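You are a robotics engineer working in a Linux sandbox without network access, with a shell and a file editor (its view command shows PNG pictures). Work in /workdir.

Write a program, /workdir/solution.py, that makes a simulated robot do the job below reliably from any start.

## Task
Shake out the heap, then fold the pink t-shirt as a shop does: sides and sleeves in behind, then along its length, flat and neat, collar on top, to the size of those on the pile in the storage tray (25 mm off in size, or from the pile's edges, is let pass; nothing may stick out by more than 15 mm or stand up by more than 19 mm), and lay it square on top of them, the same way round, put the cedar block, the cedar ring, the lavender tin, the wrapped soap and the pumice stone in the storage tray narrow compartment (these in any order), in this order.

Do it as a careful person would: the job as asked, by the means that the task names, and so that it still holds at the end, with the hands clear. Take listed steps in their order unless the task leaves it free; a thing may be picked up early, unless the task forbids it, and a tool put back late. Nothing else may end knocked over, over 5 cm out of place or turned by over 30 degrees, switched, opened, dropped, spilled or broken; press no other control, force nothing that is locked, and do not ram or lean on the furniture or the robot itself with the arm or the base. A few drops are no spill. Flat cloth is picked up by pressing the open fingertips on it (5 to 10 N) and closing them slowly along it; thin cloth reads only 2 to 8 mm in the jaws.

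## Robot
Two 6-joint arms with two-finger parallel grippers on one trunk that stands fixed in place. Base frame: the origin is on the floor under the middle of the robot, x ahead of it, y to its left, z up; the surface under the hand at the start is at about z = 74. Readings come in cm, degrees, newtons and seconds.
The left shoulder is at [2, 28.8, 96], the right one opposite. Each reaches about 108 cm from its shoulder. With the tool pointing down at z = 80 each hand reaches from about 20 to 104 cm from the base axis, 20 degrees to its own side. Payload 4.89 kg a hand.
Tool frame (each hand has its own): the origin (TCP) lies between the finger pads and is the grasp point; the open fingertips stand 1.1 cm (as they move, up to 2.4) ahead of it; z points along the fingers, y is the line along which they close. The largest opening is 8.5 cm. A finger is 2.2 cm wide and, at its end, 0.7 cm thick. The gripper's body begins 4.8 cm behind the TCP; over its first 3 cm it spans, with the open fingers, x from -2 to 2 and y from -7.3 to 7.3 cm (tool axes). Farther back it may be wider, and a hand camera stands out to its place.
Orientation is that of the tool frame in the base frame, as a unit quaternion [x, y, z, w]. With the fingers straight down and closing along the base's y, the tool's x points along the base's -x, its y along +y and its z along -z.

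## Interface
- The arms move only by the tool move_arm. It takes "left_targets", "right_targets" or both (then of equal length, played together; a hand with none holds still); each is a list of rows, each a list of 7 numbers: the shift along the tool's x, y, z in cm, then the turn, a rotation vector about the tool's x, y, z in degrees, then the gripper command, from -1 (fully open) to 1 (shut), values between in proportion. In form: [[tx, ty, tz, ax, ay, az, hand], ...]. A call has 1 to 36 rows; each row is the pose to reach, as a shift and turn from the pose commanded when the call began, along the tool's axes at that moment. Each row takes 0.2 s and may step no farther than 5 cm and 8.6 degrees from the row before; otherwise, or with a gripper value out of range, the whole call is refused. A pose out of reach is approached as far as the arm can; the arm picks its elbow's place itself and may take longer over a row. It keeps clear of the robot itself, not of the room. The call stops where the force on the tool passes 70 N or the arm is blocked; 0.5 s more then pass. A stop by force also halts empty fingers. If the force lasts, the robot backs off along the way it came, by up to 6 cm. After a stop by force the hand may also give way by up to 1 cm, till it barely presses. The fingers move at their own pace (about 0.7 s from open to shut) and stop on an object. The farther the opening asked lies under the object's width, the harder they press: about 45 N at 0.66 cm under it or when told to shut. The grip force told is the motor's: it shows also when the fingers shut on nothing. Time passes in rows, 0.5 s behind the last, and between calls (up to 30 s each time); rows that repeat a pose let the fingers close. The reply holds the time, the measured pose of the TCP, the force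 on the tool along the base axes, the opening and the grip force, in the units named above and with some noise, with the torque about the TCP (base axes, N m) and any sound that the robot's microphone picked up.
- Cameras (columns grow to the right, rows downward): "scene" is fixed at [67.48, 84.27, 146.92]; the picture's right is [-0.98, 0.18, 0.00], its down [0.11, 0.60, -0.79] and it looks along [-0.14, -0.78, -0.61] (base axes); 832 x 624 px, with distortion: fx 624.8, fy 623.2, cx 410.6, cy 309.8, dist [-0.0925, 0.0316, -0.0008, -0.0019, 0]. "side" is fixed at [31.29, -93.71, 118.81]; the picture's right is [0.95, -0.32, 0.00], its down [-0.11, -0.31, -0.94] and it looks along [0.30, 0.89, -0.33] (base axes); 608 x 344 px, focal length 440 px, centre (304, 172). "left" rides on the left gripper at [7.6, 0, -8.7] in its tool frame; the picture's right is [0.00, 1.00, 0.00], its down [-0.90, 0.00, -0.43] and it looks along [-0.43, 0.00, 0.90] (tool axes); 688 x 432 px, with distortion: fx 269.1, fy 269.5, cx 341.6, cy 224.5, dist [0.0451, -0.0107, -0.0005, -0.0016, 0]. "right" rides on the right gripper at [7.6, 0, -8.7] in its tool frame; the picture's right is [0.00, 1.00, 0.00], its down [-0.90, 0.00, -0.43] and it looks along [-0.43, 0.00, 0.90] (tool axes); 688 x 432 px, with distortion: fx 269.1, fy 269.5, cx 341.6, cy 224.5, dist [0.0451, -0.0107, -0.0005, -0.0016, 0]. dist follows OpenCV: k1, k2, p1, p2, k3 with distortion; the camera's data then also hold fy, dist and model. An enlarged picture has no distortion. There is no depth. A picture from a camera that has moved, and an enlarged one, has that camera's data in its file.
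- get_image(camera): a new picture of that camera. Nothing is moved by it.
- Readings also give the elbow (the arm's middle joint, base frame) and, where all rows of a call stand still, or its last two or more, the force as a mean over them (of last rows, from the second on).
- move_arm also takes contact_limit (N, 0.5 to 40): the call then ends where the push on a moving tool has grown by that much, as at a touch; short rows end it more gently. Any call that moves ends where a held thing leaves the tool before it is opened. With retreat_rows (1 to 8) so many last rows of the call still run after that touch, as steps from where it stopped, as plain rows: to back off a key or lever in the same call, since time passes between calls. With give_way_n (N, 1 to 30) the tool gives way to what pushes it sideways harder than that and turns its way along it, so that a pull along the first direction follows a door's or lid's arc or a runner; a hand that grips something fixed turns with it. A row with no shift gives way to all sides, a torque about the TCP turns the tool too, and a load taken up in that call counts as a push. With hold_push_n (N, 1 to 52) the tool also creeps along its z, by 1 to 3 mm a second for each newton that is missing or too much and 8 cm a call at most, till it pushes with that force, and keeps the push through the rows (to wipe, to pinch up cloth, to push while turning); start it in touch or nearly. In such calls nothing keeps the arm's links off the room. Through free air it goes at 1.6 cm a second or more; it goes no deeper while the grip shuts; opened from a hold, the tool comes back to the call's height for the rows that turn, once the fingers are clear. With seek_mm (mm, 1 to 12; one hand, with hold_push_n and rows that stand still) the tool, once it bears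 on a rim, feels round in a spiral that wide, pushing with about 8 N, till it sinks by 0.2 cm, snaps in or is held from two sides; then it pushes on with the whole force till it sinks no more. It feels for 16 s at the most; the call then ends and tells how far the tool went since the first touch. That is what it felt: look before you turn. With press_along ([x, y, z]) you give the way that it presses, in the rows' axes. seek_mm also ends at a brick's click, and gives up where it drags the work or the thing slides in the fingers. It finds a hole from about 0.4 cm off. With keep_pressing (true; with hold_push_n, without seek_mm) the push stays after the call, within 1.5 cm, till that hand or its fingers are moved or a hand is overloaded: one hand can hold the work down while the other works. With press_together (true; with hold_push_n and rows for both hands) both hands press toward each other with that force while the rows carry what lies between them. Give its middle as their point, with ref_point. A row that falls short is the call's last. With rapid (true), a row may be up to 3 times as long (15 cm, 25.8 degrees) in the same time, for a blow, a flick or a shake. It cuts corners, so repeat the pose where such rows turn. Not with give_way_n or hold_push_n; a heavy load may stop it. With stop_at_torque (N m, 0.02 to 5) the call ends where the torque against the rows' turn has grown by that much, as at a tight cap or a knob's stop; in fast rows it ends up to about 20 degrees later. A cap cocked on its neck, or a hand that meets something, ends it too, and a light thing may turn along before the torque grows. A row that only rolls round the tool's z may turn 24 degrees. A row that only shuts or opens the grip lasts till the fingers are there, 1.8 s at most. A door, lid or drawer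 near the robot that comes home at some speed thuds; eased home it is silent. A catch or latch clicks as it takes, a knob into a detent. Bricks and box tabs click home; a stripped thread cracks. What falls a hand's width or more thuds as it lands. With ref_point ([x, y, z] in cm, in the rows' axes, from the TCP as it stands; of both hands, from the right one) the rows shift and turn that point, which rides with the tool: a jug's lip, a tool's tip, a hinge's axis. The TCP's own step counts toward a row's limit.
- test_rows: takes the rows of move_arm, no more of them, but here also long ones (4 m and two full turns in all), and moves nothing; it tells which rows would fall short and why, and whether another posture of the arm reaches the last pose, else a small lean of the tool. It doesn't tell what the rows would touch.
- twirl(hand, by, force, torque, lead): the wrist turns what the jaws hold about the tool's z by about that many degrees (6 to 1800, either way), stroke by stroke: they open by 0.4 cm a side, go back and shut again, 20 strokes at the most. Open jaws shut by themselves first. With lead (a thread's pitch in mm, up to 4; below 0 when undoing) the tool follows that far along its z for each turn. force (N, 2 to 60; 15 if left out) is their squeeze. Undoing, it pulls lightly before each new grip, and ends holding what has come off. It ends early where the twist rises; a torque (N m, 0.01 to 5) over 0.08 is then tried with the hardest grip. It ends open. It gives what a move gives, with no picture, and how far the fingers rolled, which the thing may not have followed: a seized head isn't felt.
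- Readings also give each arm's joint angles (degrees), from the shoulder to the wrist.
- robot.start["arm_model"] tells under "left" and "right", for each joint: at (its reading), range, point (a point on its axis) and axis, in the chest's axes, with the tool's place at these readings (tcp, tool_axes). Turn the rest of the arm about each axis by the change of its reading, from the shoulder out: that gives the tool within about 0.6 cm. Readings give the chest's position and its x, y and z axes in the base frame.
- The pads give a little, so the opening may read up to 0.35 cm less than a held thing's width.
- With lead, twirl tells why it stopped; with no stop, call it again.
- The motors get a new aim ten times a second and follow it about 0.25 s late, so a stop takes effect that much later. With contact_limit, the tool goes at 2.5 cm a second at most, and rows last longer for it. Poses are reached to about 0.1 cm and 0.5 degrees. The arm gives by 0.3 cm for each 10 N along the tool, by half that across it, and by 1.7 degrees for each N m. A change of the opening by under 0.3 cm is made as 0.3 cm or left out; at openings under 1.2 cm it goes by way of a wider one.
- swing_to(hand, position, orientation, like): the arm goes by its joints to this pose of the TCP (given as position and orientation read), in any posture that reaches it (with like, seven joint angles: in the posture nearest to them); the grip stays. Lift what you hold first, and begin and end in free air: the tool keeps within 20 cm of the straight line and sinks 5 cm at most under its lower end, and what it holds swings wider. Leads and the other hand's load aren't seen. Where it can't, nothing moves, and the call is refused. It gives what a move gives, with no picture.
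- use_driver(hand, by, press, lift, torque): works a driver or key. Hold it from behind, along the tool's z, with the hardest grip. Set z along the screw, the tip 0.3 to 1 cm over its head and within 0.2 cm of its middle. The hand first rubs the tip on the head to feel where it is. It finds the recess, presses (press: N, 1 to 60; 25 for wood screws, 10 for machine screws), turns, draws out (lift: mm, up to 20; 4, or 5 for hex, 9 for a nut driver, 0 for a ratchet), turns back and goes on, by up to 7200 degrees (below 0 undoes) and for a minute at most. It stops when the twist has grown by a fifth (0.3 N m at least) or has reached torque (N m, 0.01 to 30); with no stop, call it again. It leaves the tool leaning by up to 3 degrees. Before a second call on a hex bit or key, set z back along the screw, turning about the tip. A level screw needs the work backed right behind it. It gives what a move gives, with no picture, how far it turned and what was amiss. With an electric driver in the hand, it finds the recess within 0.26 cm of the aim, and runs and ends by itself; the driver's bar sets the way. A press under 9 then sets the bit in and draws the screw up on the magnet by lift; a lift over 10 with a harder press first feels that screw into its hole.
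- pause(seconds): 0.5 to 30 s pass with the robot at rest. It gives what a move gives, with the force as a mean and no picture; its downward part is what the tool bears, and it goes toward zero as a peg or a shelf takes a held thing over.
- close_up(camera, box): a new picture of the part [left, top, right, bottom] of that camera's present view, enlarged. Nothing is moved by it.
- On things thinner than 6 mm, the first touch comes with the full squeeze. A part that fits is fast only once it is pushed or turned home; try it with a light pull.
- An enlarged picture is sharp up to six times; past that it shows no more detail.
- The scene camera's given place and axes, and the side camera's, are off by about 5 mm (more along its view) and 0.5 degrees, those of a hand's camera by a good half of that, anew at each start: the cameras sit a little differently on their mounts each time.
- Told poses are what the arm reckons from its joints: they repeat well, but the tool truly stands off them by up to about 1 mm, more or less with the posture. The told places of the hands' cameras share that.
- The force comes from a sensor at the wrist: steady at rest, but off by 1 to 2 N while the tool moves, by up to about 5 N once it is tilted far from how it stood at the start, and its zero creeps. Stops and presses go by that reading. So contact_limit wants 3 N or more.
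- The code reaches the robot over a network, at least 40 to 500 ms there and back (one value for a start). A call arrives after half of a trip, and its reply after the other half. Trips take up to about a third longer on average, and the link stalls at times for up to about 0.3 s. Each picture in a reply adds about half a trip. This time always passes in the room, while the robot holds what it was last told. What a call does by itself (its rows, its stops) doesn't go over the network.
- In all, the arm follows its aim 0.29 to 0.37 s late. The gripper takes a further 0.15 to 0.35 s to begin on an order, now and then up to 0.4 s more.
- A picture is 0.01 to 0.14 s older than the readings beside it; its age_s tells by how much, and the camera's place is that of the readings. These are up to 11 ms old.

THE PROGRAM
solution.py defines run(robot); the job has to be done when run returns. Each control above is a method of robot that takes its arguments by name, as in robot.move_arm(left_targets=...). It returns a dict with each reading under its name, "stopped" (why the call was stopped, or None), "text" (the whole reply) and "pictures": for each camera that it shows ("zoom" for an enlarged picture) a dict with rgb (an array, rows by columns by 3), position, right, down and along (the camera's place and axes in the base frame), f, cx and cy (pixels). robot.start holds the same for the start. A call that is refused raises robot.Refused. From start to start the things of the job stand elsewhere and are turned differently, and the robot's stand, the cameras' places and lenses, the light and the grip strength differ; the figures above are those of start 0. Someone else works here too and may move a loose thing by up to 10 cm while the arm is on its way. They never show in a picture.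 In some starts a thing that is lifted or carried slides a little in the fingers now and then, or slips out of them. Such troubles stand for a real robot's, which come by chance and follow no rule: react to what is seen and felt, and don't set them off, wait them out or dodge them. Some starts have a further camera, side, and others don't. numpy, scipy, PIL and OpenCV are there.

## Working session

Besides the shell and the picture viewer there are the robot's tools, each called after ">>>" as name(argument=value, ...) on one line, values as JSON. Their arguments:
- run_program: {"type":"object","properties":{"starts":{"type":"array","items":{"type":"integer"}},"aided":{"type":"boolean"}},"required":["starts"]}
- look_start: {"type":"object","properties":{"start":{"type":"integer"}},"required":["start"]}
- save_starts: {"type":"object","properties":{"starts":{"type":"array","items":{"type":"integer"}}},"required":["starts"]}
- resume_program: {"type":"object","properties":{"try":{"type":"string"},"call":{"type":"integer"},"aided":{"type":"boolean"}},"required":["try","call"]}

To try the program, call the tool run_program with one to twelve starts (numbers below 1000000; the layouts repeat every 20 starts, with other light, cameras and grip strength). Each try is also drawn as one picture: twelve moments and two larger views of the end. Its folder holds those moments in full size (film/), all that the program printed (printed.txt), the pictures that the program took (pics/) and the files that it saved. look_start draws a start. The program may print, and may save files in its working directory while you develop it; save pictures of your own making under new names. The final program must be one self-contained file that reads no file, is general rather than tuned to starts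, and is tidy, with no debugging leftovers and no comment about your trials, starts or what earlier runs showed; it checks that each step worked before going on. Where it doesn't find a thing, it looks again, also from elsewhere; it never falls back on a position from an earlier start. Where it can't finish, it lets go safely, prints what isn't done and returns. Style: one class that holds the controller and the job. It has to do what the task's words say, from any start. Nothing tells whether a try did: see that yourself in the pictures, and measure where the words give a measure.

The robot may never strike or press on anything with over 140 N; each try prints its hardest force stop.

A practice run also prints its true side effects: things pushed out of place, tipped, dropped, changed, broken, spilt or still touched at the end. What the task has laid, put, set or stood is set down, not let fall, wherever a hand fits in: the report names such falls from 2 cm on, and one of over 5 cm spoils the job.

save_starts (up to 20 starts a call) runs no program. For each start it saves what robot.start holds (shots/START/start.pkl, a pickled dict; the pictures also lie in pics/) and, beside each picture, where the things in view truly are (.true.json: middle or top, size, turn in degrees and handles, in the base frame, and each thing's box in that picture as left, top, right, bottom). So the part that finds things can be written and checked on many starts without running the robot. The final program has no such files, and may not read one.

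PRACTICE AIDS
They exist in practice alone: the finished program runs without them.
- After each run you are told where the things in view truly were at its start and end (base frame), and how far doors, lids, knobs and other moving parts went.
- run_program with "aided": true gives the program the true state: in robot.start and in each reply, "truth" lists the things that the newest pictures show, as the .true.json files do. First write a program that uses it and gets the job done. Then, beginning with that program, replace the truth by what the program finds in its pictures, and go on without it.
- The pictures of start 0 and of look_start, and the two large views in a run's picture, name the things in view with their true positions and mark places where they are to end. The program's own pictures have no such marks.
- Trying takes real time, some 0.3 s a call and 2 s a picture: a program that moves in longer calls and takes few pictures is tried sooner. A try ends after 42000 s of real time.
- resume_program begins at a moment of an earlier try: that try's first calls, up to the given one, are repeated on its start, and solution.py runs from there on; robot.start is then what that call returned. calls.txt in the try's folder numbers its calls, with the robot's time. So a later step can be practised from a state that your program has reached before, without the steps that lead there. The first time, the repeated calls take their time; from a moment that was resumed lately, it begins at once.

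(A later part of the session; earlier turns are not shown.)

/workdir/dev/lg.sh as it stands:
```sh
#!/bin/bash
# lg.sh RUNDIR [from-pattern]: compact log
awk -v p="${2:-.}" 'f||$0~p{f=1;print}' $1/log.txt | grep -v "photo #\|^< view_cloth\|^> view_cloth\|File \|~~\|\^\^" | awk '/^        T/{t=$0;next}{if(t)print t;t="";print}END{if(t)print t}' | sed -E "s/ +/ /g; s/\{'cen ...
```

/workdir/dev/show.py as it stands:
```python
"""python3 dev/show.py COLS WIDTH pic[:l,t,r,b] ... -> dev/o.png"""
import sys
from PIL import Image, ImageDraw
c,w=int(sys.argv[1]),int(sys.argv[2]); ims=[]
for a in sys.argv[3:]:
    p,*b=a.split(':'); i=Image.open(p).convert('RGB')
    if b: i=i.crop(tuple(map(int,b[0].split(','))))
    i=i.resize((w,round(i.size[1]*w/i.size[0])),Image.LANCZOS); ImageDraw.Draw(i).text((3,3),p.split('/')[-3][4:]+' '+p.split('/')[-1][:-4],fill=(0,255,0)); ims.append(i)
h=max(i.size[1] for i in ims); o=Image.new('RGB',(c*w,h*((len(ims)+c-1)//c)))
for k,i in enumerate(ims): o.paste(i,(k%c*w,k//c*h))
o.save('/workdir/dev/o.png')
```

```bash
cd /workdir; dev/lg.sh runs/015_start42 "> fold_first_side" | cut -c1-200 | head -150
```

```text
> fold_first_side ([67.5 -17.7] [66.8 42.8]) 
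> pinch_line ([67.5 -17.7] [66.8 42.8]) 
> pinch ({left:[66.8 42.8 74.0 -89.3 0.0 0.0] right:[67.5 -17.7 74.0 90.7 0.0 0.0]} 6.0 0.280) 
 7655s c235.5 #119 n10 | l [66.8 42.5 73.9 -89.1 0.0 -0.3] F[0.4 -0.9 -0.1] w6.0 g0 | r [67.6 -17.6 73.9 90.8 0.1 0.2] F[-0.2 0.2 0.6] w6.04 g0 
 7815s c240.7 #120 n13 {hold_push_n:9} | l [66.8 42.7 74.1 -89.0 0.3 0.2] e0.5 F[0.3 -0.6 8.8] w1.45 g2 | r [67.5 -17.7 74.2 90.8 0.1 0.1] F[0.3 0.5 8.9] w1.45 g2 
 T ([36.0 -21.2 75.1] [72.7 -20.2 74.2] [85.2 34.7 74.1] [46.0 33.1 74.9] [53.2 45.8 74.2]) top_z: 76.3, lies_open: 0.83}
 7979s c246.5 #121 n1 | l [66.8 42.8 74.1 -89.5 0.1 -0.2] F[-0.2 0.0 8.6] w0.48 g9 | r [67.5 -17.7 74.2 90.6 0.1 0.1] F[-0.8 0.4 9.1] w0.36 g40 
 T ([36.6 -21.2 75.1] [72.5 -20.2 74.2] [85.0 35.0 74.1] [46.4 33.1 74.9] [53.6 45.8 74.2]) top_z: 76.5, lies_open: 0.82}
 8073s c250.4 #122 n16 | l [88.0 42.8 126.6 -90.1 25.2 4.7] e0.5 F[1.2 -2.4 -0.9] w0.44 g7 | r [88.0 -20.4 126.6 90.1 29.7 3.1] F[-0.1 3.2 -1.1] w0.36 g39 
 T ([84.9 -21.9 91.1] [90.1 -21.9 121.7] [91.0 32.5 109.4] [83.8 29.9 80.0] [88.3 45.1 112.8]) top_z: 128.5, lies_open: 0.12}
 8216s c256.4 #124 n25 | l [37.9 41.5 75.3 -89.8 5.5 0.2] F[0.8 1.1 -0.2] w0.44 g8 | r [38.1 -19.2 75.2 90.1 20.0 -0.4] F[-0.1 0.0 0.1] w0.36 g40 
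 T ([72.8 -21.9 74.3] [43.4 -20.7 74.7] [55.4 32.3 74.9] [82.3 29.6 74.1] [50.5 44.8 74.2]) top_z: 77.4, lies_open: 0.76}
> release ({left:1 right:-1} 3.0) 
 8266s c259.5 #126 n7 | l [37.4 41.4 92.0 -89.8 4.6 -0.2] F[0.3 0.3 -1.3] w3.04 g0 | r [36.3 -19.2 91.9 90.1 20.0 -0.3] F[-0.3 -0.1 -0.3] w2.96 g0 
 T ([72.7 -21.9 74.3] [43.6 -20.6 74.7] [55.4 32.3 74.9] [82.3 29.6 74.1] [50.6 44.8 74.2]) top_z: 76.8, lies_open: 0.77}
 8270s c261.4 #127 n6 | l [58.6 31.6 116.7 -90.2 -0.1 0.1] F[0.0 -0.6 -0.1] w8.52 g0 | r [58.6 -7.4 116.9 89.8 0.1 0.4] F[-0.7 -0.1 -0.1] w8.52 g0 
> fold_second_side ([49.5 12.3 90.0] <(352, 390)> <(352, 390, 2)>) 
< fit_part ([45.9 -19.5 85.7] 0.196) 
> pinch ({left:[81.9 29.8 74.1 -89.7 -2.8 -0.0] right:[72.7 -19.8 74.1 90.3 -2.8 -0.0]} 4.6 0.280 {left:[80.1 29.8 74.1 -89.7 -7.0 -0.0] right:[70.9 -19.8 74.1 90.3 -7.0 -0.0]}) 
 8295s c264.8 #131 n10 | l [81.9 29.9 74.3 -89.6 -2.7 0.1] F[1.2 -0.7 0.1] w4.61 g0 | r [72.7 -19.8 74.4 90.4 -2.6 -0.0] F[-0.1 0.0 0.3] w4.61 g0 
 T ([72.7 -21.9 74.3] [43.6 -20.6 74.7] [55.4 32.3 74.9] [82.3 29.5 74.1] [50.6 44.8 74.2]) top_z: 76.8, lies_open: 0.77}
 8382s c268.2 #132 n13 {hold_push_n:9} | l [80.3 29.8 74.0 -89.5 -6.3 -0.0] e0.7 F[5.0 1.1 8.9] w1.45 g2 | r [71.0 -19.8 74.1 89.8 -6.5 0.0] e0.6 F[3.7 0.2 7.8] w1.48 g2 
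 T ([71.7 -21.8 75.1] [43.7 -20.5 74.7] [55.4 32.2 74.9] [80.7 29.5 75.2] [50.6 44.8 74.2]) top_z: 76.8, lies_open: 0.75}
 8565s c273.9 #133 n1 | l [80.1 29.8 74.0 -89.9 -6.9 0.1] F[-1.1 -1.4 9.5] w0.53 g5 | r [70.8 -19.8 74.1 90.3 -7.1 -0.3] F[-2.3 -0.5 9.0] w0.44 g12 
 T ([71.0 -21.8 75.1] [43.8 -20.5 74.7] [55.4 32.2 74.9] [80.2 29.6 75.3] [50.6 44.8 74.2]) top_z: 76.9, lies_open: 0.75}
 8713s c278.7 #134 n20 | l [48.2 29.6 75.0 -89.7 34.7 0.3] e0.5 F[0.0 1.4 0.1] w0.27 g40 | r [57.9 -19.9 75.1 90.1 35.1 0.4] F[-0.2 0.0 -0.4] w0.41 g10 
 T ([57.2 -21.9 76.1] [43.7 -20.5 74.7] [55.0 31.4 75.3] [47.5 29.3 76.1] [50.9 44.3 74.2]) top_z: 78.9, lies_open: 0.53}
> release ({left:1 right:-1} 3.0) 
 8781s c282.4 #136 n7 | l [45.3 29.6 92.0 -89.5 32.5 -0.0] F[0.7 0.1 -0.6] w2.99 g0 | r [55.0 -19.9 91.9 89.7 35.0 -0.5] F[-0.1 0.3 -0.6] w2.99 g0 
 T ([56.0 -21.6 75.3] [43.7 -20.5 74.7] [54.5 31.4 75.2] [47.4 28.5 75.9] [50.7 44.2 74.2]) top_z: 78.9, lies_open: 0.54}
 8785s c284.1 #137 n5 | l [58.5 31.6 116.8 -90.0 0.0 -0.3] F[-0.3 -0.4 -0.2] w8.52 g0 | r [58.4 -7.2 116.8 90.2 0.1 0.1] F[-0.9 0.0 0.0] w8.52 g0 
> measure_fold ([49.5 12.3 90.0] <(30989, 2)>) 
< measure_fold ([49.5 12.0 90.3] [69.6 28.8]) 
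 widths [28. 28.3 28.5 29. 29. 29. 29. 28.8 29. 28.8 28.5 28.3 28.5 28.5
 28.8]
> fold_hem ([49.5 12.0 90.3] [69.6 28.8] <(352, 390)> <(352, 390, 2)>) 
> end_of ([49.5 12.0 90.3] <(30989, 2)> -1) 
< end_of ([49.7 -22.8 90.3] 11.2) 
> end_of ([49.5 12.0 90.3] <(30989, 2)> 1) 
< end_of ([49.5 44.8 90.3] 11.3) 
< fit_part ([46.3 -20.2 86.7] 0.148) 
> pinch ({left:[60.8 -20.9 74.2 0.3 -12.0 4.1] right:[38.5 -21.1 74.2 0.3 -0.0 4.1]} 5.0 0.5 {left:[60.8 -18.9 74.2 0.3 -12.1 10.3] right:[38.5 -19.1 74.2 0.3 -0.1 10.3]}) 
 8832s c289.1 #141 n13 | l [60.8 -20.7 74.2 0.5 -11.8 4.5] F[-0.3 -1.0 0.4] w5.03 g0 | r [38.5 -21.1 74.5 0.5 -0.2 4.2] F[0.1 0.5 -0.1] w5.0 g0 
 T ([56.1 -21.7 75.2] [43.7 -20.5 74.7] [54.5 31.4 75.2] [47.4 28.5 75.9] [50.7 44.2 74.2]) top_z: 78.9, lies_open: 0.54}
 8920s c292.4 #142 n13 {hold_push_n:9} | l [60.7 -19.0 74.4 0.0 -12.2 9.7] e0.5 F[-0.5 -3.2 8.2] w1.63 g2 | r [38.6 -19.0 74.2 0.5 0.1 10.1] e0.6 F[-0.1 -1.3 4.3] w1.68 g2 
 T ([56.5 -21.3 75.2] [43.6 -20.1 74.9] [54.6 31.4 75.2] [47.4 28.5 75.9] [50.7 44.2 74.2]) top_z: 78.9, lies_open: 0.54}
 9086s c298.2 #143 n1 | l [60.7 -18.8 74.3 0.1 -12.1 10.3] F[-0.5 -0.6 9.4] w0.83 g6 | r [38.6 -18.9 74.3 0.3 0.2 10.6] F[-0.6 2.5 8.0] w0.32 g40 
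 T ([56.6 -21.2 75.9] [43.2 -20.1 75.7] [54.6 31.4 75.2] [47.4 28.5 75.9] [50.7 44.2 74.2]) top_z: 78.9, lies_open: 0.53}
 9154s c300.4 #144 n7 | r [38.4 -21.0 73.7 0.2 -0.2 3.6] F[-0.3 5.0 2.8] w7.04 g0 
 T ([56.6 -21.2 75.9] [43.4 -21.0 74.7] [54.6 31.4 75.2] [47.4 28.5 75.9] [50.7 44.2 74.2]) top_z: 78.9, lies_open: 0.54}
 9256s c303.9 #146 n13 {hold_push_n:9} | r [38.5 -19.1 74.2 0.3 0.2 10.6] e0.6 F[-0.6 -2.0 7.2] w1.6 g0 
 T ([56.6 -21.3 75.9] [43.3 -21.0 75.5] [54.6 31.4 75.2] [47.4 28.4 75.9] [50.5 44.1 74.2]) top_z: 78.9, lies_open: 0.53}
 9320s c306.0 #148 n1 | r [38.5 -19.0 74.3 0.3 -0.0 10.9] F[-0.5 0.3 7.3] w0.56 g28 
 T ([56.6 -21.3 75.9] [43.0 -20.7 75.8] [54.5 31.2 75.3] [47.3 28.1 75.9] [50.2 43.9 74.2]) top_z: 78.9, lies_open: 0.53}
 9520s c312.0 #150 n25 | l [61.1 10.6 91.9 0.5 -12.1 -0.2] e0.5 F[-0.6 -0.7 0.0] w0.36 g32 | r [37.8 10.5 92.0 0.5 0.0 -0.1] F[0.1 -0.4 -0.3] w0.53 g27 
 T ([57.0 13.5 94.2] [42.8 9.5 93.5] [53.7 23.3 75.3] [46.6 20.1 75.8] [49.2 35.9 74.2]) top_z: 95.3, lies_open: 0.33}
< fit_part ([45.9 -29.0 88.0] 0.250) 
 9667s c315.4 #153 n11 | l [59.2 27.9 76.0 0.0 -11.9 -23.8] F[-0.1 -1.6 1.3] w0.36 g33 | r [36.1 27.7 76.0 0.4 0.3 -23.7] F[-0.8 -0.2 0.4] w0.53 g26 
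 T ([56.6 30.7 76.0] [41.1 27.7 77.7] [53.8 24.4 74.7] [46.1 21.3 75.5] [49.0 36.6 74.2]) top_z: 79.1, lies_open: 0.3}
> release ({left:1 right:-1} 3.0) 
 9766s c318.5 #155 n7 | l [60.3 29.8 92.0 0.1 -11.9 -0.2] F[-0.5 -1.0 -0.2] w3.04 g0 | r [36.0 29.8 91.9 0.2 0.2 -0.2] F[-0.9 -0.1 -0.3] w2.99 g0 
 T ([56.6 30.8 75.4] [40.7 31.3 76.4] [53.8 24.3 74.8] [46.1 21.2 75.6] [49.0 36.6 74.2]) top_z: 78.3, lies_open: 0.3}
 9774s c320.9 #156 n8 | l [58.5 31.6 116.9 -90.2 -0.1 0.1] F[0.2 -0.4 -1.3] w8.48 g0 | r [58.5 -7.2 116.8 89.8 -0.2 0.0] F[-0.2 0.3 -0.7] w8.52 g0 
> measure_fold ([49.5 12.3 90.0] <(17079, 2)>) 
< measure_fold ([48.3 20.1 91.0] [37.0 30.2]) 
 widths [30.3 30.3 30.3 30. 30. 30. 29.8]
> find_tray () 
 9784s c323.6 #160 n6 | r [52.8 -43.7 117.7 89.9 -0.1 -9.5] F[-0.9 0.1 0.0] w8.52 g0 
> measure_fold ([52.8 -51.3 1.3] <(24356, 2)>) 
< measure_fold ([53.0 -51.9 1.9] [36.4 27.9]) 
> lay_on_pile ([48.3 20.1 91.0] [37.0 30.2] <(352, 390)> <(352, 390, 2)>) 
> end_of ([48.3 20.1 91.0] <(17079, 2)> 1) 
< end_of ([48.0 36.8 91.0] 11.7) 
 9793s c327.2 #162 n12 | l [59.8 32.1 92.0 0.9 -12.1 0.2] F[-0.9 -0.4 0.1] w8.48 g0 | r [36.2 31.6 91.9 1.0 0.3 0.0] F[-0.6 0.3 0.2] w8.52 g0 
> pinch ({left:[59.8 33.7 74.4 1.0 -11.9 -4.6] right:[36.4 33.3 74.4 1.0 0.1 -4.6]} 8.0 0.8 {left:[59.8 30.2 74.4 1.0 -11.8 -11.5] right:[36.4 29.8 74.4 1.0 0.2 -11.5]}) 
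 9826s c329.4 #163 n7 | l [59.8 33.6 73.8 1.0 -11.9 -4.9] F[0.0 -0.4 0.4] w8.01 g0 | r [36.4 33.3 73.7 1.1 -0.2 -4.6] F[-0.9 0.0 1.4] w8.04 g0 
 T ([56.7 30.8 75.3] [40.7 31.4 76.3] [53.8 24.3 74.8] [46.1 21.2 75.6] [49.0 36.6 74.2]) top_z: 78.3, lies_open: 0.3}
 9934s c332.8 #164 n13 {hold_push_n:9} | l [59.7 30.2 74.6 0.8 -11.8 -11.0] F[0.1 2.7 7.7] w2.04 g4 | r [36.4 29.9 74.6 1.0 0.2 -11.5] F[-0.4 2.5 6.3] w1.96 g3 
 T ([56.3 30.1 75.2] [40.5 30.1 76.5] [53.7 24.2 74.8] [46.0 21.2 75.6] [48.8 32.8 76.0]) top_z: 78.3, lies_open: 0.26}
 10042s c335.2 #165 n1 | l [59.8 30.2 74.7 0.8 -11.8 -11.6] F[1.5 0.6 9.2] w0.71 g28 | r [36.5 29.8 74.7 1.0 0.7 -11.6] F[-0.6 0.7 9.5] w0.8 g38 
 T ([56.3 29.8 75.3] [40.5 29.7 76.7] [53.6 24.2 74.9] [46.0 21.2 75.6] [48.8 32.3 76.1]) top_z: 78.3, lies_open: 0.26}
 10131s c337.3 #166 n7 | l [59.6 33.7 73.4 1.3 -11.9 -4.4] F[0.6 0.4 2.6] w8.07 g1 
 T ([56.1 30.5 75.3] [40.4 29.7 76.6] [53.6 24.4 75.0] [46.0 21.2 75.6] [47.8 33.6 74.7]) top_z: 78.3, lies_open: 0.27}
 10285s c340.9 #168 n13 {hold_push_n:9} | l [59.8 30.3 74.5 0.8 -11.9 -11.3] e0.5 F[0.0 1.5 4.7] w1.96 g3 
 T ([56.0 29.9 75.3] [40.5 29.7 76.6] [53.6 24.2 75.0] [46.0 21.2 75.6] [48.4 32.5 76.1]) top_z: 78.3, lies_open: 0.26}
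 10376s c342.8 #170 n1 | l [59.8 30.1 74.6 0.7 -11.7 -11.6] F[-0.3 -2.6 7.5] w0.77 g28 
 T ([56.0 29.6 75.4] [40.5 29.7 76.6] [53.6 24.2 75.0] [46.0 21.2 75.6] [48.5 32.2 76.0]) top_z: 78.3, lies_open: 0.26}
 10478s c345.1 #172 n7 | l [59.7 33.8 73.4 1.2 -12.1 -4.6] F[0.2 -0.2 1.0] w8.07 g0 
 T ([56.0 30.3 75.4] [40.5 29.7 76.6] [53.7 24.4 75.0] [46.0 21.2 75.6] [47.7 33.7 74.6]) top_z: 78.3, lies_open: 0.27}
 10670s c348.7 #174 n13 {hold_push_n:9} | l [59.7 30.2 74.5 0.9 -11.6 -11.4] e0.6 F[-0.1 1.1 4.8] w1.92 g2 
 T ([55.8 29.7 75.4] [40.4 29.7 76.6] [53.6 24.2 75.1] [46.0 21.2 75.6] [48.2 32.9 75.9]) top_z: 78.3, lies_open: 0.26}
 10755s c350.4 #176 n1 | l [59.7 30.1 74.6 0.8 -11.6 -11.5] F[0.3 -2.4 6.7] w0.71 g26 
 T ([55.8 29.6 75.4] [40.4 29.7 76.6] [53.7 24.2 75.0] [46.0 21.2 75.6] [48.2 32.8 76.0]) top_z: 78.3, lies_open: 0.26}
 11017s c358.4 #178 n35 | l [34.2 -40.6 109.8 91.6 -15.2 -20.0] e0.5 F[0.6 -0.7 -1.0] w0.53 g40 | r [34.7 -64.6 109.7 91.3 -0.4 0.2] e0.6 F[-1.0 0.4 -0.6] w0.71 g35 
 T ([35.8 -44.8 108.7] [35.7 -60.2 110.8] [35.0 -48.1 100.1] [35.5 -53.6 96.7] [33.2 -52.1 112.1]) top_z: 112.9, lies_open: 0.07}
 11185s c362.5 #180 n16 | l [61.8 -39.5 80.4 92.2 1.2 -25.6] F[-1.4 -1.2 2.0] w0.53 g39 | r [62.9 -63.6 80.4 92.2 -24.7 -1.1] F[-1.7 0.6 0.7] w0.71 g35 
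 T ([62.6 -44.3 80.1] [64.2 -59.1 80.8] [53.8 -47.6 79.4] [50.2 -52.8 79.5] [61.4 -51.1 83.1]) top_z: 84.3, lies_open: 0.25}
 variant 2
> release ({left:1 right:-1} 4.0) 
 11290s c365.3 #182 n6 | l [61.6 -37.3 91.9 92.6 14.9 -14.3] F[0.8 0.2 -0.2] w4.0 g0 | r [65.0 -63.5 92.0 92.3 -24.9 -0.4] F[-1.2 0.2 0.3] w4.0 g0 
 T ([62.7 -44.2 79.5] [64.8 -58.9 79.1] [53.8 -47.6 79.4] [50.2 -52.8 79.6] [66.9 -50.5 78.6]) top_z: 83.5, lies_open: 0.27}
> smooth_collar ([34.5 -52.5 181.9] 37.0 12.0 2.3) 
 11371s c371.6 #187 n24 | l [72.1 -39.3 90.4 91.5 47.8 -19.4] F[1.0 0.8 -0.1] w0.0 g32 | r [72.9 -63.3 90.4 91.7 29.9 1.2] F[-0.4 0.3 -0.3] w0.0 g32 
 T ([62.7 -44.2 79.5] [64.8 -58.8 79.1] [53.8 -47.6 79.4] [50.2 -52.8 79.5] [67.0 -50.6 78.6]) top_z: 83.5, lies_open: 0.27}
> smooth_collar ([34.5 -52.5 181.9] 37.0 12.7 1.3 -10) 
 11496s c377.4 #192 n22 | l [72.1 -38.6 90.4 92.0 33.8 -23.0] F[1.2 0.1 -0.3] w0.0 g32 | r [72.9 -64.0 90.4 91.7 10.1 0.2] F[-0.2 0.3 -0.2] w0.0 g32 
 T ([62.7 -44.2 79.5] [65.0 -58.7 79.1] [56.9 -47.9 80.2] [51.0 -52.9 79.6] [67.6 -49.9 79.0]) top_z: 85.9, lies_open: 0.25}
 11532s c382.3 #197 n17 | l [48.1 57.2 115.6 -90.1 0.1 -0.6] F[0.9 0.0 -0.9] w0.0 g32 
 11538s c384.3 #198 n6 | r [53.0 -51.3 113.7 90.1 0.0 -9.6] F[-0.5 0.0 0.1] w8.52 g0 
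 11546s c386.0 #201 n3 | r [53.0 -41.3 113.7 90.1 -0.2 -9.6] F[-0.7 -0.6 0.5] w8.52 g0 
> find_tray () 
 11557s c387.9 #206 n2 | r [53.0 -44.2 117.7 90.1 0.2 -9.4] F[-1.0 0.3 0.7] w8.52 g0 
> measure_fold ([53.0 -51.9 1.9] <(27868, 2)>) 
< measure_fold ([55.1 -53.1 2.0] [40.4 31.2]) 
> stow (cedar block -14.8 False) 
 11566s c390.2 #208 n6 | r [83.5 -37.6 99.7 90.0 0.0 -9.4] F[-1.1 0.0 0.5] w8.52 g0 
> spot_thing (cedar block pic [83.6 -43.3] 23) 
< spot_thing ([80.1 -32.9 109.5] 74.8) 
 11574s c392.5 #210 n4 | r [80.2 -27.3 85.6 90.0 0.0 -9.4] F[-0.7 -0.6 0.0] w8.52 g0 
> spot_thing (cedar block pic [80.1 -32.9] 9) 
< spot_thing ([80.1 -32.8 109.5] 74.8) 
> carry_thing (cedar block [80.1 -32.8 109.5] 74.8 -14.8 False) 
 11582s c394.8 #212 n6 | r [80.1 -32.8 79.7 19.2 -0.1 0.1] F[-0.2 0.3 0.2] w7.84 g0 
 11593s c397.6 #213 n10 {contact_limit:8} stopped in row 10 (right hand): the force on the tool changed by as mu | r [80.2 -32.9 75.8 19.6 0.5 -0.6] e1.1 F[-1.3 0.3 2.9] w7.84 g1 
putting the cedar block away: the arm was stopped (stopped in row 10 (right hand): the force on the tool changed by as much as was asked; the commanded pose now lies on the rows line, as far along as 
 11601s c400.2 #214 n7 | r [80.2 -32.8 83.7 19.6 0.2 -0.1] F[-0.7 -0.2 0.2] w8.52 g0 
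< stow False 
> stow (wrapped soap -6.6 False) 
 11607s c402.1 #215 n6 | r [83.7 -37.5 99.7 90.2 -0.4 -9.5] F[-0.8 0.1 0.1] w8.52 g0 
> spot_thing (wrapped soap pic [83.6 -43.3] 23) 
< spot_thing ([82.8 -42.5 109.5] 74.8) 
 11613s c404.0 #217 n3 | r [82.8 -36.9 85.7 90.1 0.3 -9.8] F[-1.1 0.0 0.7] w8.52 g0 
> spot_thing (wrapped soap pic [82.8 -42.5] 9) 
< spot_thing ([82.8 -42.4 109.5] 74.8) 
> carry_thing (wrapped soap [82.8 -42.4 109.5] 74.8 -6.6 False) 
 11622s c406.2 #219 n6 | r [82.7 -42.3 79.6 19.1 -0.2 0.2] F[-1.1 0.3 0.6] w8.13 g0 
 11628s c409.0 #220 n10 {contact_limit:8} | r [82.8 -42.4 74.7 19.6 0.2 0.0] F[-0.5 -0.2 0.5] w8.13 g0 
 11637s c411.6 #221 n3 | r [82.8 -42.4 74.7 19.6 0.2 0.0] F[-0.3 -0.3 0.6] w6.21 g19 
 11657s c416.1 #222 n25 stopped in row 20 (right hand): the held thing left the tool; the comm | r [61.9 -30.7 78.7 91.0 0.1 -0.2] e15.7 F[-0.8 0.4 -0.4] w5.76 g0 
 11663s c418.3 #223 n7 | r [46.2 -30.8 78.7 91.0 0.1 -0.2] F[0.2 0.9 -0.2] w5.76 g0 
putting the wrapped soap away: it has slipped out of the fingers
 11670s c420.9 #224 n7 | r [46.1 -30.8 86.7 91.0 0.1 -0.2] F[-0.5 -0.4 -0.8] w6.77 g0 
< stow False 
> stow (pumice stone 1.6 False) 
 11675s c423.0 #225 n7 | r [83.6 -37.8 99.6 89.8 -0.1 -9.2] F[-1.6 -0.1 0.7] w8.52 g0 
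> spot_thing (pumice stone pic [83.6 -43.3] 23) 
< spot_thing ([85.4 -52.0 106.5] 74.8) 
 11682s c425.2 #227 n4 | r [85.4 -46.3 85.7 90.1 0.0 -9.4] F[-1.1 0.2 -0.6] w8.52 g0 
> spot_thing (pumice stone pic [85.4 -52.0] 9) 
< spot_thing ([85.4 -52.1 108.0] 74.8) 
```

```bash
cd /workdir; dev/lg.sh runs/015_start42 "> carry_thing .pumice" | cut -c1-180 | head -110; cat runs/015_start42/printed.txt | cut -c1-400 | tail -20
```

```text
> carry_thing (pumice stone [85.4 -52.1 108.0] 74.8 1.6 False) 
 11689s c427.4 #229 n6 | r [85.5 -52.1 79.7 17.8 -0.1 -0.0] F[-0.2 0.7 -0.2] w8.01 g0 
 11696s c430.2 #230 n10 {contact_limit:8} | r [85.4 -52.0 74.8 17.9 -0.1 -0.0] F[-0.5 0.1 0.5] w8.01 g0 
 11706s c432.8 #231 n3 | r [85.4 -52.1 74.8 18.4 -0.1 -0.0] F[-0.6 -0.2 0.2] w6.0 g19 
 11746s c438.1 #232 n23 | r [54.5 -30.5 78.6 90.6 0.1 -0.1] F[0.3 -0.4 -0.2] w6.0 g19 
 T ([61.7 -44.3 79.5] [64.3 -58.8 79.1] [56.0 -48.2 80.2] [50.2 -53.3 79.6] [66.8 -50.0 79.0]) top_z: 85.9, lies_open: 0.25}
 11759s c442.1 #233 n15 {contact_limit:5} stopped in row 15 (right hand): the force on the tool changed by as mu | r [54.4 -30.7 74.5 90.6 0.2 -0.1] F[-0.6 -0.2 0.8] w6.0 g19 
 11767s c444.4 #234 n6 | r [54.4 -30.7 81.7 91.1 -0.1 0.1] F[-0.4 0.5 -0.2] w6.72 g0 
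 11770s c445.8 #235 n3 | r [54.3 -25.1 87.7 90.2 -0.1 -9.6] F[-0.8 0.2 0.3] w8.52 g0 
> spot_thing (pumice stone pic [54.4 -30.7] 11) 
< spot_thing ([54.5 -31.0 -1.5] 74.0) 
< stow True 
> stow (cedar ring 8.8 False) 
 11778s c448.0 #237 n6 | r [83.5 -37.8 99.7 89.7 -0.0 -9.2] F[-0.7 0.1 -0.1] w8.52 g0 
> spot_thing (cedar ring pic [83.6 -43.3] 23) 
< spot_thing ([90.6 -45.4 0.0] 74.8) 
 11784s c449.6 #239 n3 | r [90.6 -39.8 85.7 90.1 0.1 -9.5] F[0.1 -0.2 0.7] w8.52 g0 
> spot_thing (cedar ring pic [90.6 -45.4] 9) 
< spot_thing ([90.6 -45.5 0.0] 74.8) 
> carry_thing (cedar ring [90.6 -45.5 0.0] 74.8 8.8 False) 
 11790s c451.4 #241 n3 | r [90.6 -45.5 80.1 91.0 0.3 -0.2] F[-0.2 0.1 0.4] w6.12 g0 
 11798s c454.1 #242 n10 {contact_limit:8} | r [90.5 -45.5 75.1 91.0 -0.4 0.1] F[-0.7 -0.2 0.3] w6.12 g0 
 11808s c456.8 #243 n3 | r [90.5 -45.5 75.1 90.5 -0.2 0.1] F[-0.6 -0.5 0.8] w4.35 g20 
 11826s c460.7 #244 n16 | r [61.5 -30.7 79.1 91.0 -0.2 -0.0] F[-0.7 0.0 -0.5] w4.35 g19 
 11837s c463.0 #245 n15 {contact_limit:5} stopped in row 8 (right hand): the force on the tool changed by as muc | r [61.7 -30.6 76.4 91.0 -0.2 -0.0] e1.8 F[0.0 -0.5 1.4] w4.35 g19
 11846s c464.9 #246 n5 | r [61.6 -30.6 82.1 91.0 0.2 0.0] F[-0.1 -0.3 -0.3] w4.96 g0 
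 11852s c466.8 #247 n2 | r [61.6 -24.9 87.7 90.0 0.2 -9.4] F[-0.1 -0.2 0.6] w8.52 g0 
> spot_thing (cedar ring pic [61.6 -30.6] 11) 
< spot_thing ([61.8 -30.7 0.0] 74.0) 
< stow True 
> stow (lavender tin 15.4 False) 
 11858s c468.7 #249 n5 | r [83.5 -37.6 99.6 89.9 -0.2 -9.7] F[-1.2 0.1 0.8] w8.52 g0 
> spot_thing (lavender tin pic [83.6 -43.3] 23) 
< spot_thing ([87.8 -35.9 0.0] 74.8) 
 11866s c470.5 #251 n4 | r [87.9 -30.2 85.7 89.9 0.1 -9.7] F[-0.3 0.0 0.9] w8.52 g0 
> spot_thing (lavender tin pic [87.8 -35.9] 9) 
< spot_thing ([88.1 -35.8 0.0] 74.8) 
> carry_thing (lavender tin [88.1 -35.8 0.0] 74.8 15.4 False) 
 11873s c472.1 #253 n3 | r [88.1 -35.8 80.0 90.8 -0.1 0.2] F[-0.7 0.0 0.5] w6.65 g0 
 11884s c475.0 #254 n11 {contact_limit:8} stopped in row 11 (right hand): the force on the tool changed by as mu | r [88.1 -35.8 76.2 90.8 -0.2 0.1] e1.2 F[-0.5 0.1 2.1] w6.65 g1 
putting the lavender tin away: the arm was stopped (stopped in row 11 (right hand): the force on the tool changed by as much as was asked; the commanded pose now lies on the rows l
 11893s c477.5 #255 n7 | r [88.0 -35.8 84.2 90.8 -0.1 0.1] F[-0.6 0.1 0.1] w7.63 g0 
< stow False 
> stow (cedar block -14.8 False) 
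 11897s c479.1 #256 n4 | r [83.5 -37.6 99.7 90.2 0.3 -9.7] F[-0.3 -0.4 0.1] w8.52 g0 
> spot_thing (cedar block pic [83.6 -43.3] 23) 
< spot_thing ([82.7 -34.8 112.5] 74.8) 
 11904s c481.3 #258 n4 | r [82.6 -29.1 85.7 89.8 -0.3 -9.2] F[-1.0 0.0 0.8] w8.52 g0 
> spot_thing (cedar block pic [82.7 -34.8] 9) 
< spot_thing ([82.7 -34.6 112.5] 74.8) 
> carry_thing (cedar block [82.7 -34.6 112.5] 74.8 -14.8 False) 
 11913s c483.5 #260 n6 | r [82.7 -34.6 79.8 22.7 -0.1 -0.1] F[-0.9 0.5 0.1] w8.01 g0 
 11922s c486.5 #261 n11 {contact_limit:8} | r [82.7 -34.6 74.7 22.7 -0.1 -0.1] F[-0.7 -0.3 0.5] w8.01 g0 
 11931s c488.9 #262 n3 | r [82.7 -34.6 74.7 22.3 -0.1 -0.1] F[-0.8 -0.1 0.9] w6.0 g19 
 11955s c495.1 #263 n27 | r [38.0 -31.1 78.5 91.0 0.2 0.2] F[0.1 -0.3 -0.6] w6.0 g19 
 11971s c499.2 #264 n15 {contact_limit:5} stopped in row 15 (right hand): the force on the tool changed by as mu | r [38.0 -30.9 74.4 91.0 0.1 0.2] F[-0.3 0.0 0.2] w6.0 g19 
 11979s c501.5 #265 n6 | r [37.9 -30.9 81.7 91.0 0.2 -0.5] F[-0.6 0.3 0.0] w6.72 g0 
 11982s c502.9 #266 n3 | r [38.1 -25.4 87.7 89.9 -0.0 -9.6] F[-0.1 -0.6 -0.5] w8.52 g0 
> spot_thing (cedar block pic [38.0 -30.9] 11) 
< spot_thing ([38.0 -31.3 3.0] 74.0) 
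< stow True 
> stow (wrapped soap -6.6 False) 
 11990s c505.5 #268 n8 | r [83.6 -37.7 99.4 89.8 -0.1 -9.2] F[-0.6 0.3 0.1] w8.52 g0 
> spot_thing (wrapped soap pic [83.6 -43.3] 23) 
< spot_thing ([67.7 -31.1 6.0] 74.0) 
 11999s c507.9 #270 n5 | r [67.6 -25.5 85.8 89.8 0.1 -9.2] F[-0.7 0.3 0.7] w8.52 g0 
> spot_thing (wrapped soap pic [67.7 -31.1] 9) 
< spot_thing ([67.5 -31.0 6.0] 74.0) 
< stow True 
> stow (lavender tin 15.4 False) 
 12006s c510.1 #272 n5 | r [83.6 -37.5 99.7 90.2 -0.2 -10.0] F[-0.4 0.2 0.2] w8.52 g0 
> spot_thing (lavender tin pic [83.6 -43.3] 23) 
< spot_thing ([88.1 -35.8 0.0] 74.8) 
 12011s c511.9 #274 n4 | r [88.1 -30.0 85.7 90.0 0.1 -9.5] F[-0.7 -0.5 0.8] w8.52 g0 
> spot_thing (lavender tin pic [88.1 -35.8] 9) 
< spot_thing ([88.1 -35.8 0.0] 74.0) 
> carry_thing (lavender tin [88.1 -35.8 0.0] 74.0 15.4 False) 
 12017s c513.5 #276 n3 | r [88.1 -35.9 79.2 90.9 0.0 -0.0] F[-0.9 0.7 0.3] w6.6 g0 
 12025s c516.2 #277 n10 {contact_limit:8} | r [88.1 -35.7 74.3 90.9 0.0 -0.2] F[0.3 0.0 0.3] w6.6 g0 
 12032s c518.0 #278 n3 | r [88.1 -35.7 74.5 90.9 0.0 -0.2] F[-1.4 0.2 3.6] w4.67 g18 
 12047s c521.1 #279 n12 | r [68.2 -30.6 78.8 90.9 -0.0 0.3] F[-0.2 0.2 -0.1] w4.67 g18 
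 12056s c523.3 #280 n15 {contact_limit:5} stopped in row 8 (right hand): the force on the tool changed by as muc | r [68.3 -30.5 76.4 91.0 0.0 -0.2] e1.8 F[-0.7 -0.2 1.2] w4.67 g18
 12088s c525.7 #281 n5 | r [68.2 -30.5 82.0 90.9 0.1 -0.1] F[-0.8 0.1 -0.1] w5.59 g0 
 T ([61.8 -44.3 79.5] [64.4 -58.8 79.1] [56.1 -48.2 80.2] [50.2 -53.3 79.6] [66.8 -50.0 79.0]) top_z: 85.9, lies_open: 0.25}
 12091s c526.8 #282 n2 | r [68.3 -24.9 87.7 89.9 0.2 -9.4] F[-0.5 0.0 0.7] w8.52 g0 
> spot_thing (lavender tin pic [68.2 -30.5] 11) 
< spot_thing ([68.5 -30.7 0.0] 74.0) 
< stow True 
 12099s c529.0 #284 n6 | r [48.1 -32.9 116.1 89.8 -0.2 0.0] F[0.0 -0.1 -0.4] w8.52 g0 
> move_tub ([83.9 32.3 93.2]) 
> find_tub () 
 12105s c531.7 #285 n9 | l [74.1 -0.1 113.3 0.0 3.4 -3.2] F[-0.2 0.5 -0.5] w8.48 g0 
> read_tub (pic) 
< read_tub True [96.5 -1.0 0.0]
 12112s c534.4 #287 n8 | l [85.1 -1.0 83.9 90.1 -0.1 -4.6] F[0.3 0.7 0.1] w5.0 g0 
 12118s c537.5 #288 n2 {contact_limit:12} | l [85.1 -1.0 78.0 90.0 -0.2 -1.6] F[1.3 0.0 0.7] w5.0 g0 
 12124s c539.5 #289 n1 | l [85.1 -0.9 78.1 90.2 0.0 -1.5] F[0.1 -0.3 -0.6] w0.27 g35 
 12137s c544.3 #290 n19 | l [78.1 33.9 80.4 78.6 -0.1 0.1] F[-0.1 0.1 -2.3] w0.27 g35 
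 12151s c548.6 #291 n18 | l [83.3 43.7 78.3 3.2 -0.4 -0.5] F[0.5 0.6 1.0] w0.27 g36 
 12158s c551.4 #292 n6 | l [83.1 43.5 92.2 3.0 -0.1 -0.0] F[0.6 0.9 -1.0] w5.03 g0 
> find_tub () 
 12161s c553.1 #293 n4 | l [76.5 32.4 112.1 -0.3 -4.8 -0.1] F[0.3 0.4 -0.5] w8.52 g0 
> read_tub (pic) 
< read_tub True [83.2 32.5 93.1]
 12168s c555.8 #295 n7 | l [47.9 56.9 116.0 -89.6 0.0 0.0] F[0.6 0.0 -0.8] w8.52 g0 
shirt True
missing []
clock 556 real 12168
```

```bash
cd /workdir; R=runs/015_start42/pics; python3 dev/show.py 3 600 $R/144_left.png $R/155_left.png $R/175_left.png $R/202_right.png $R/207_right.png $R/218_zoom.png $R/225_right.png $R/306_right.png $R/222_scene.png
```

```text
(no output)
```

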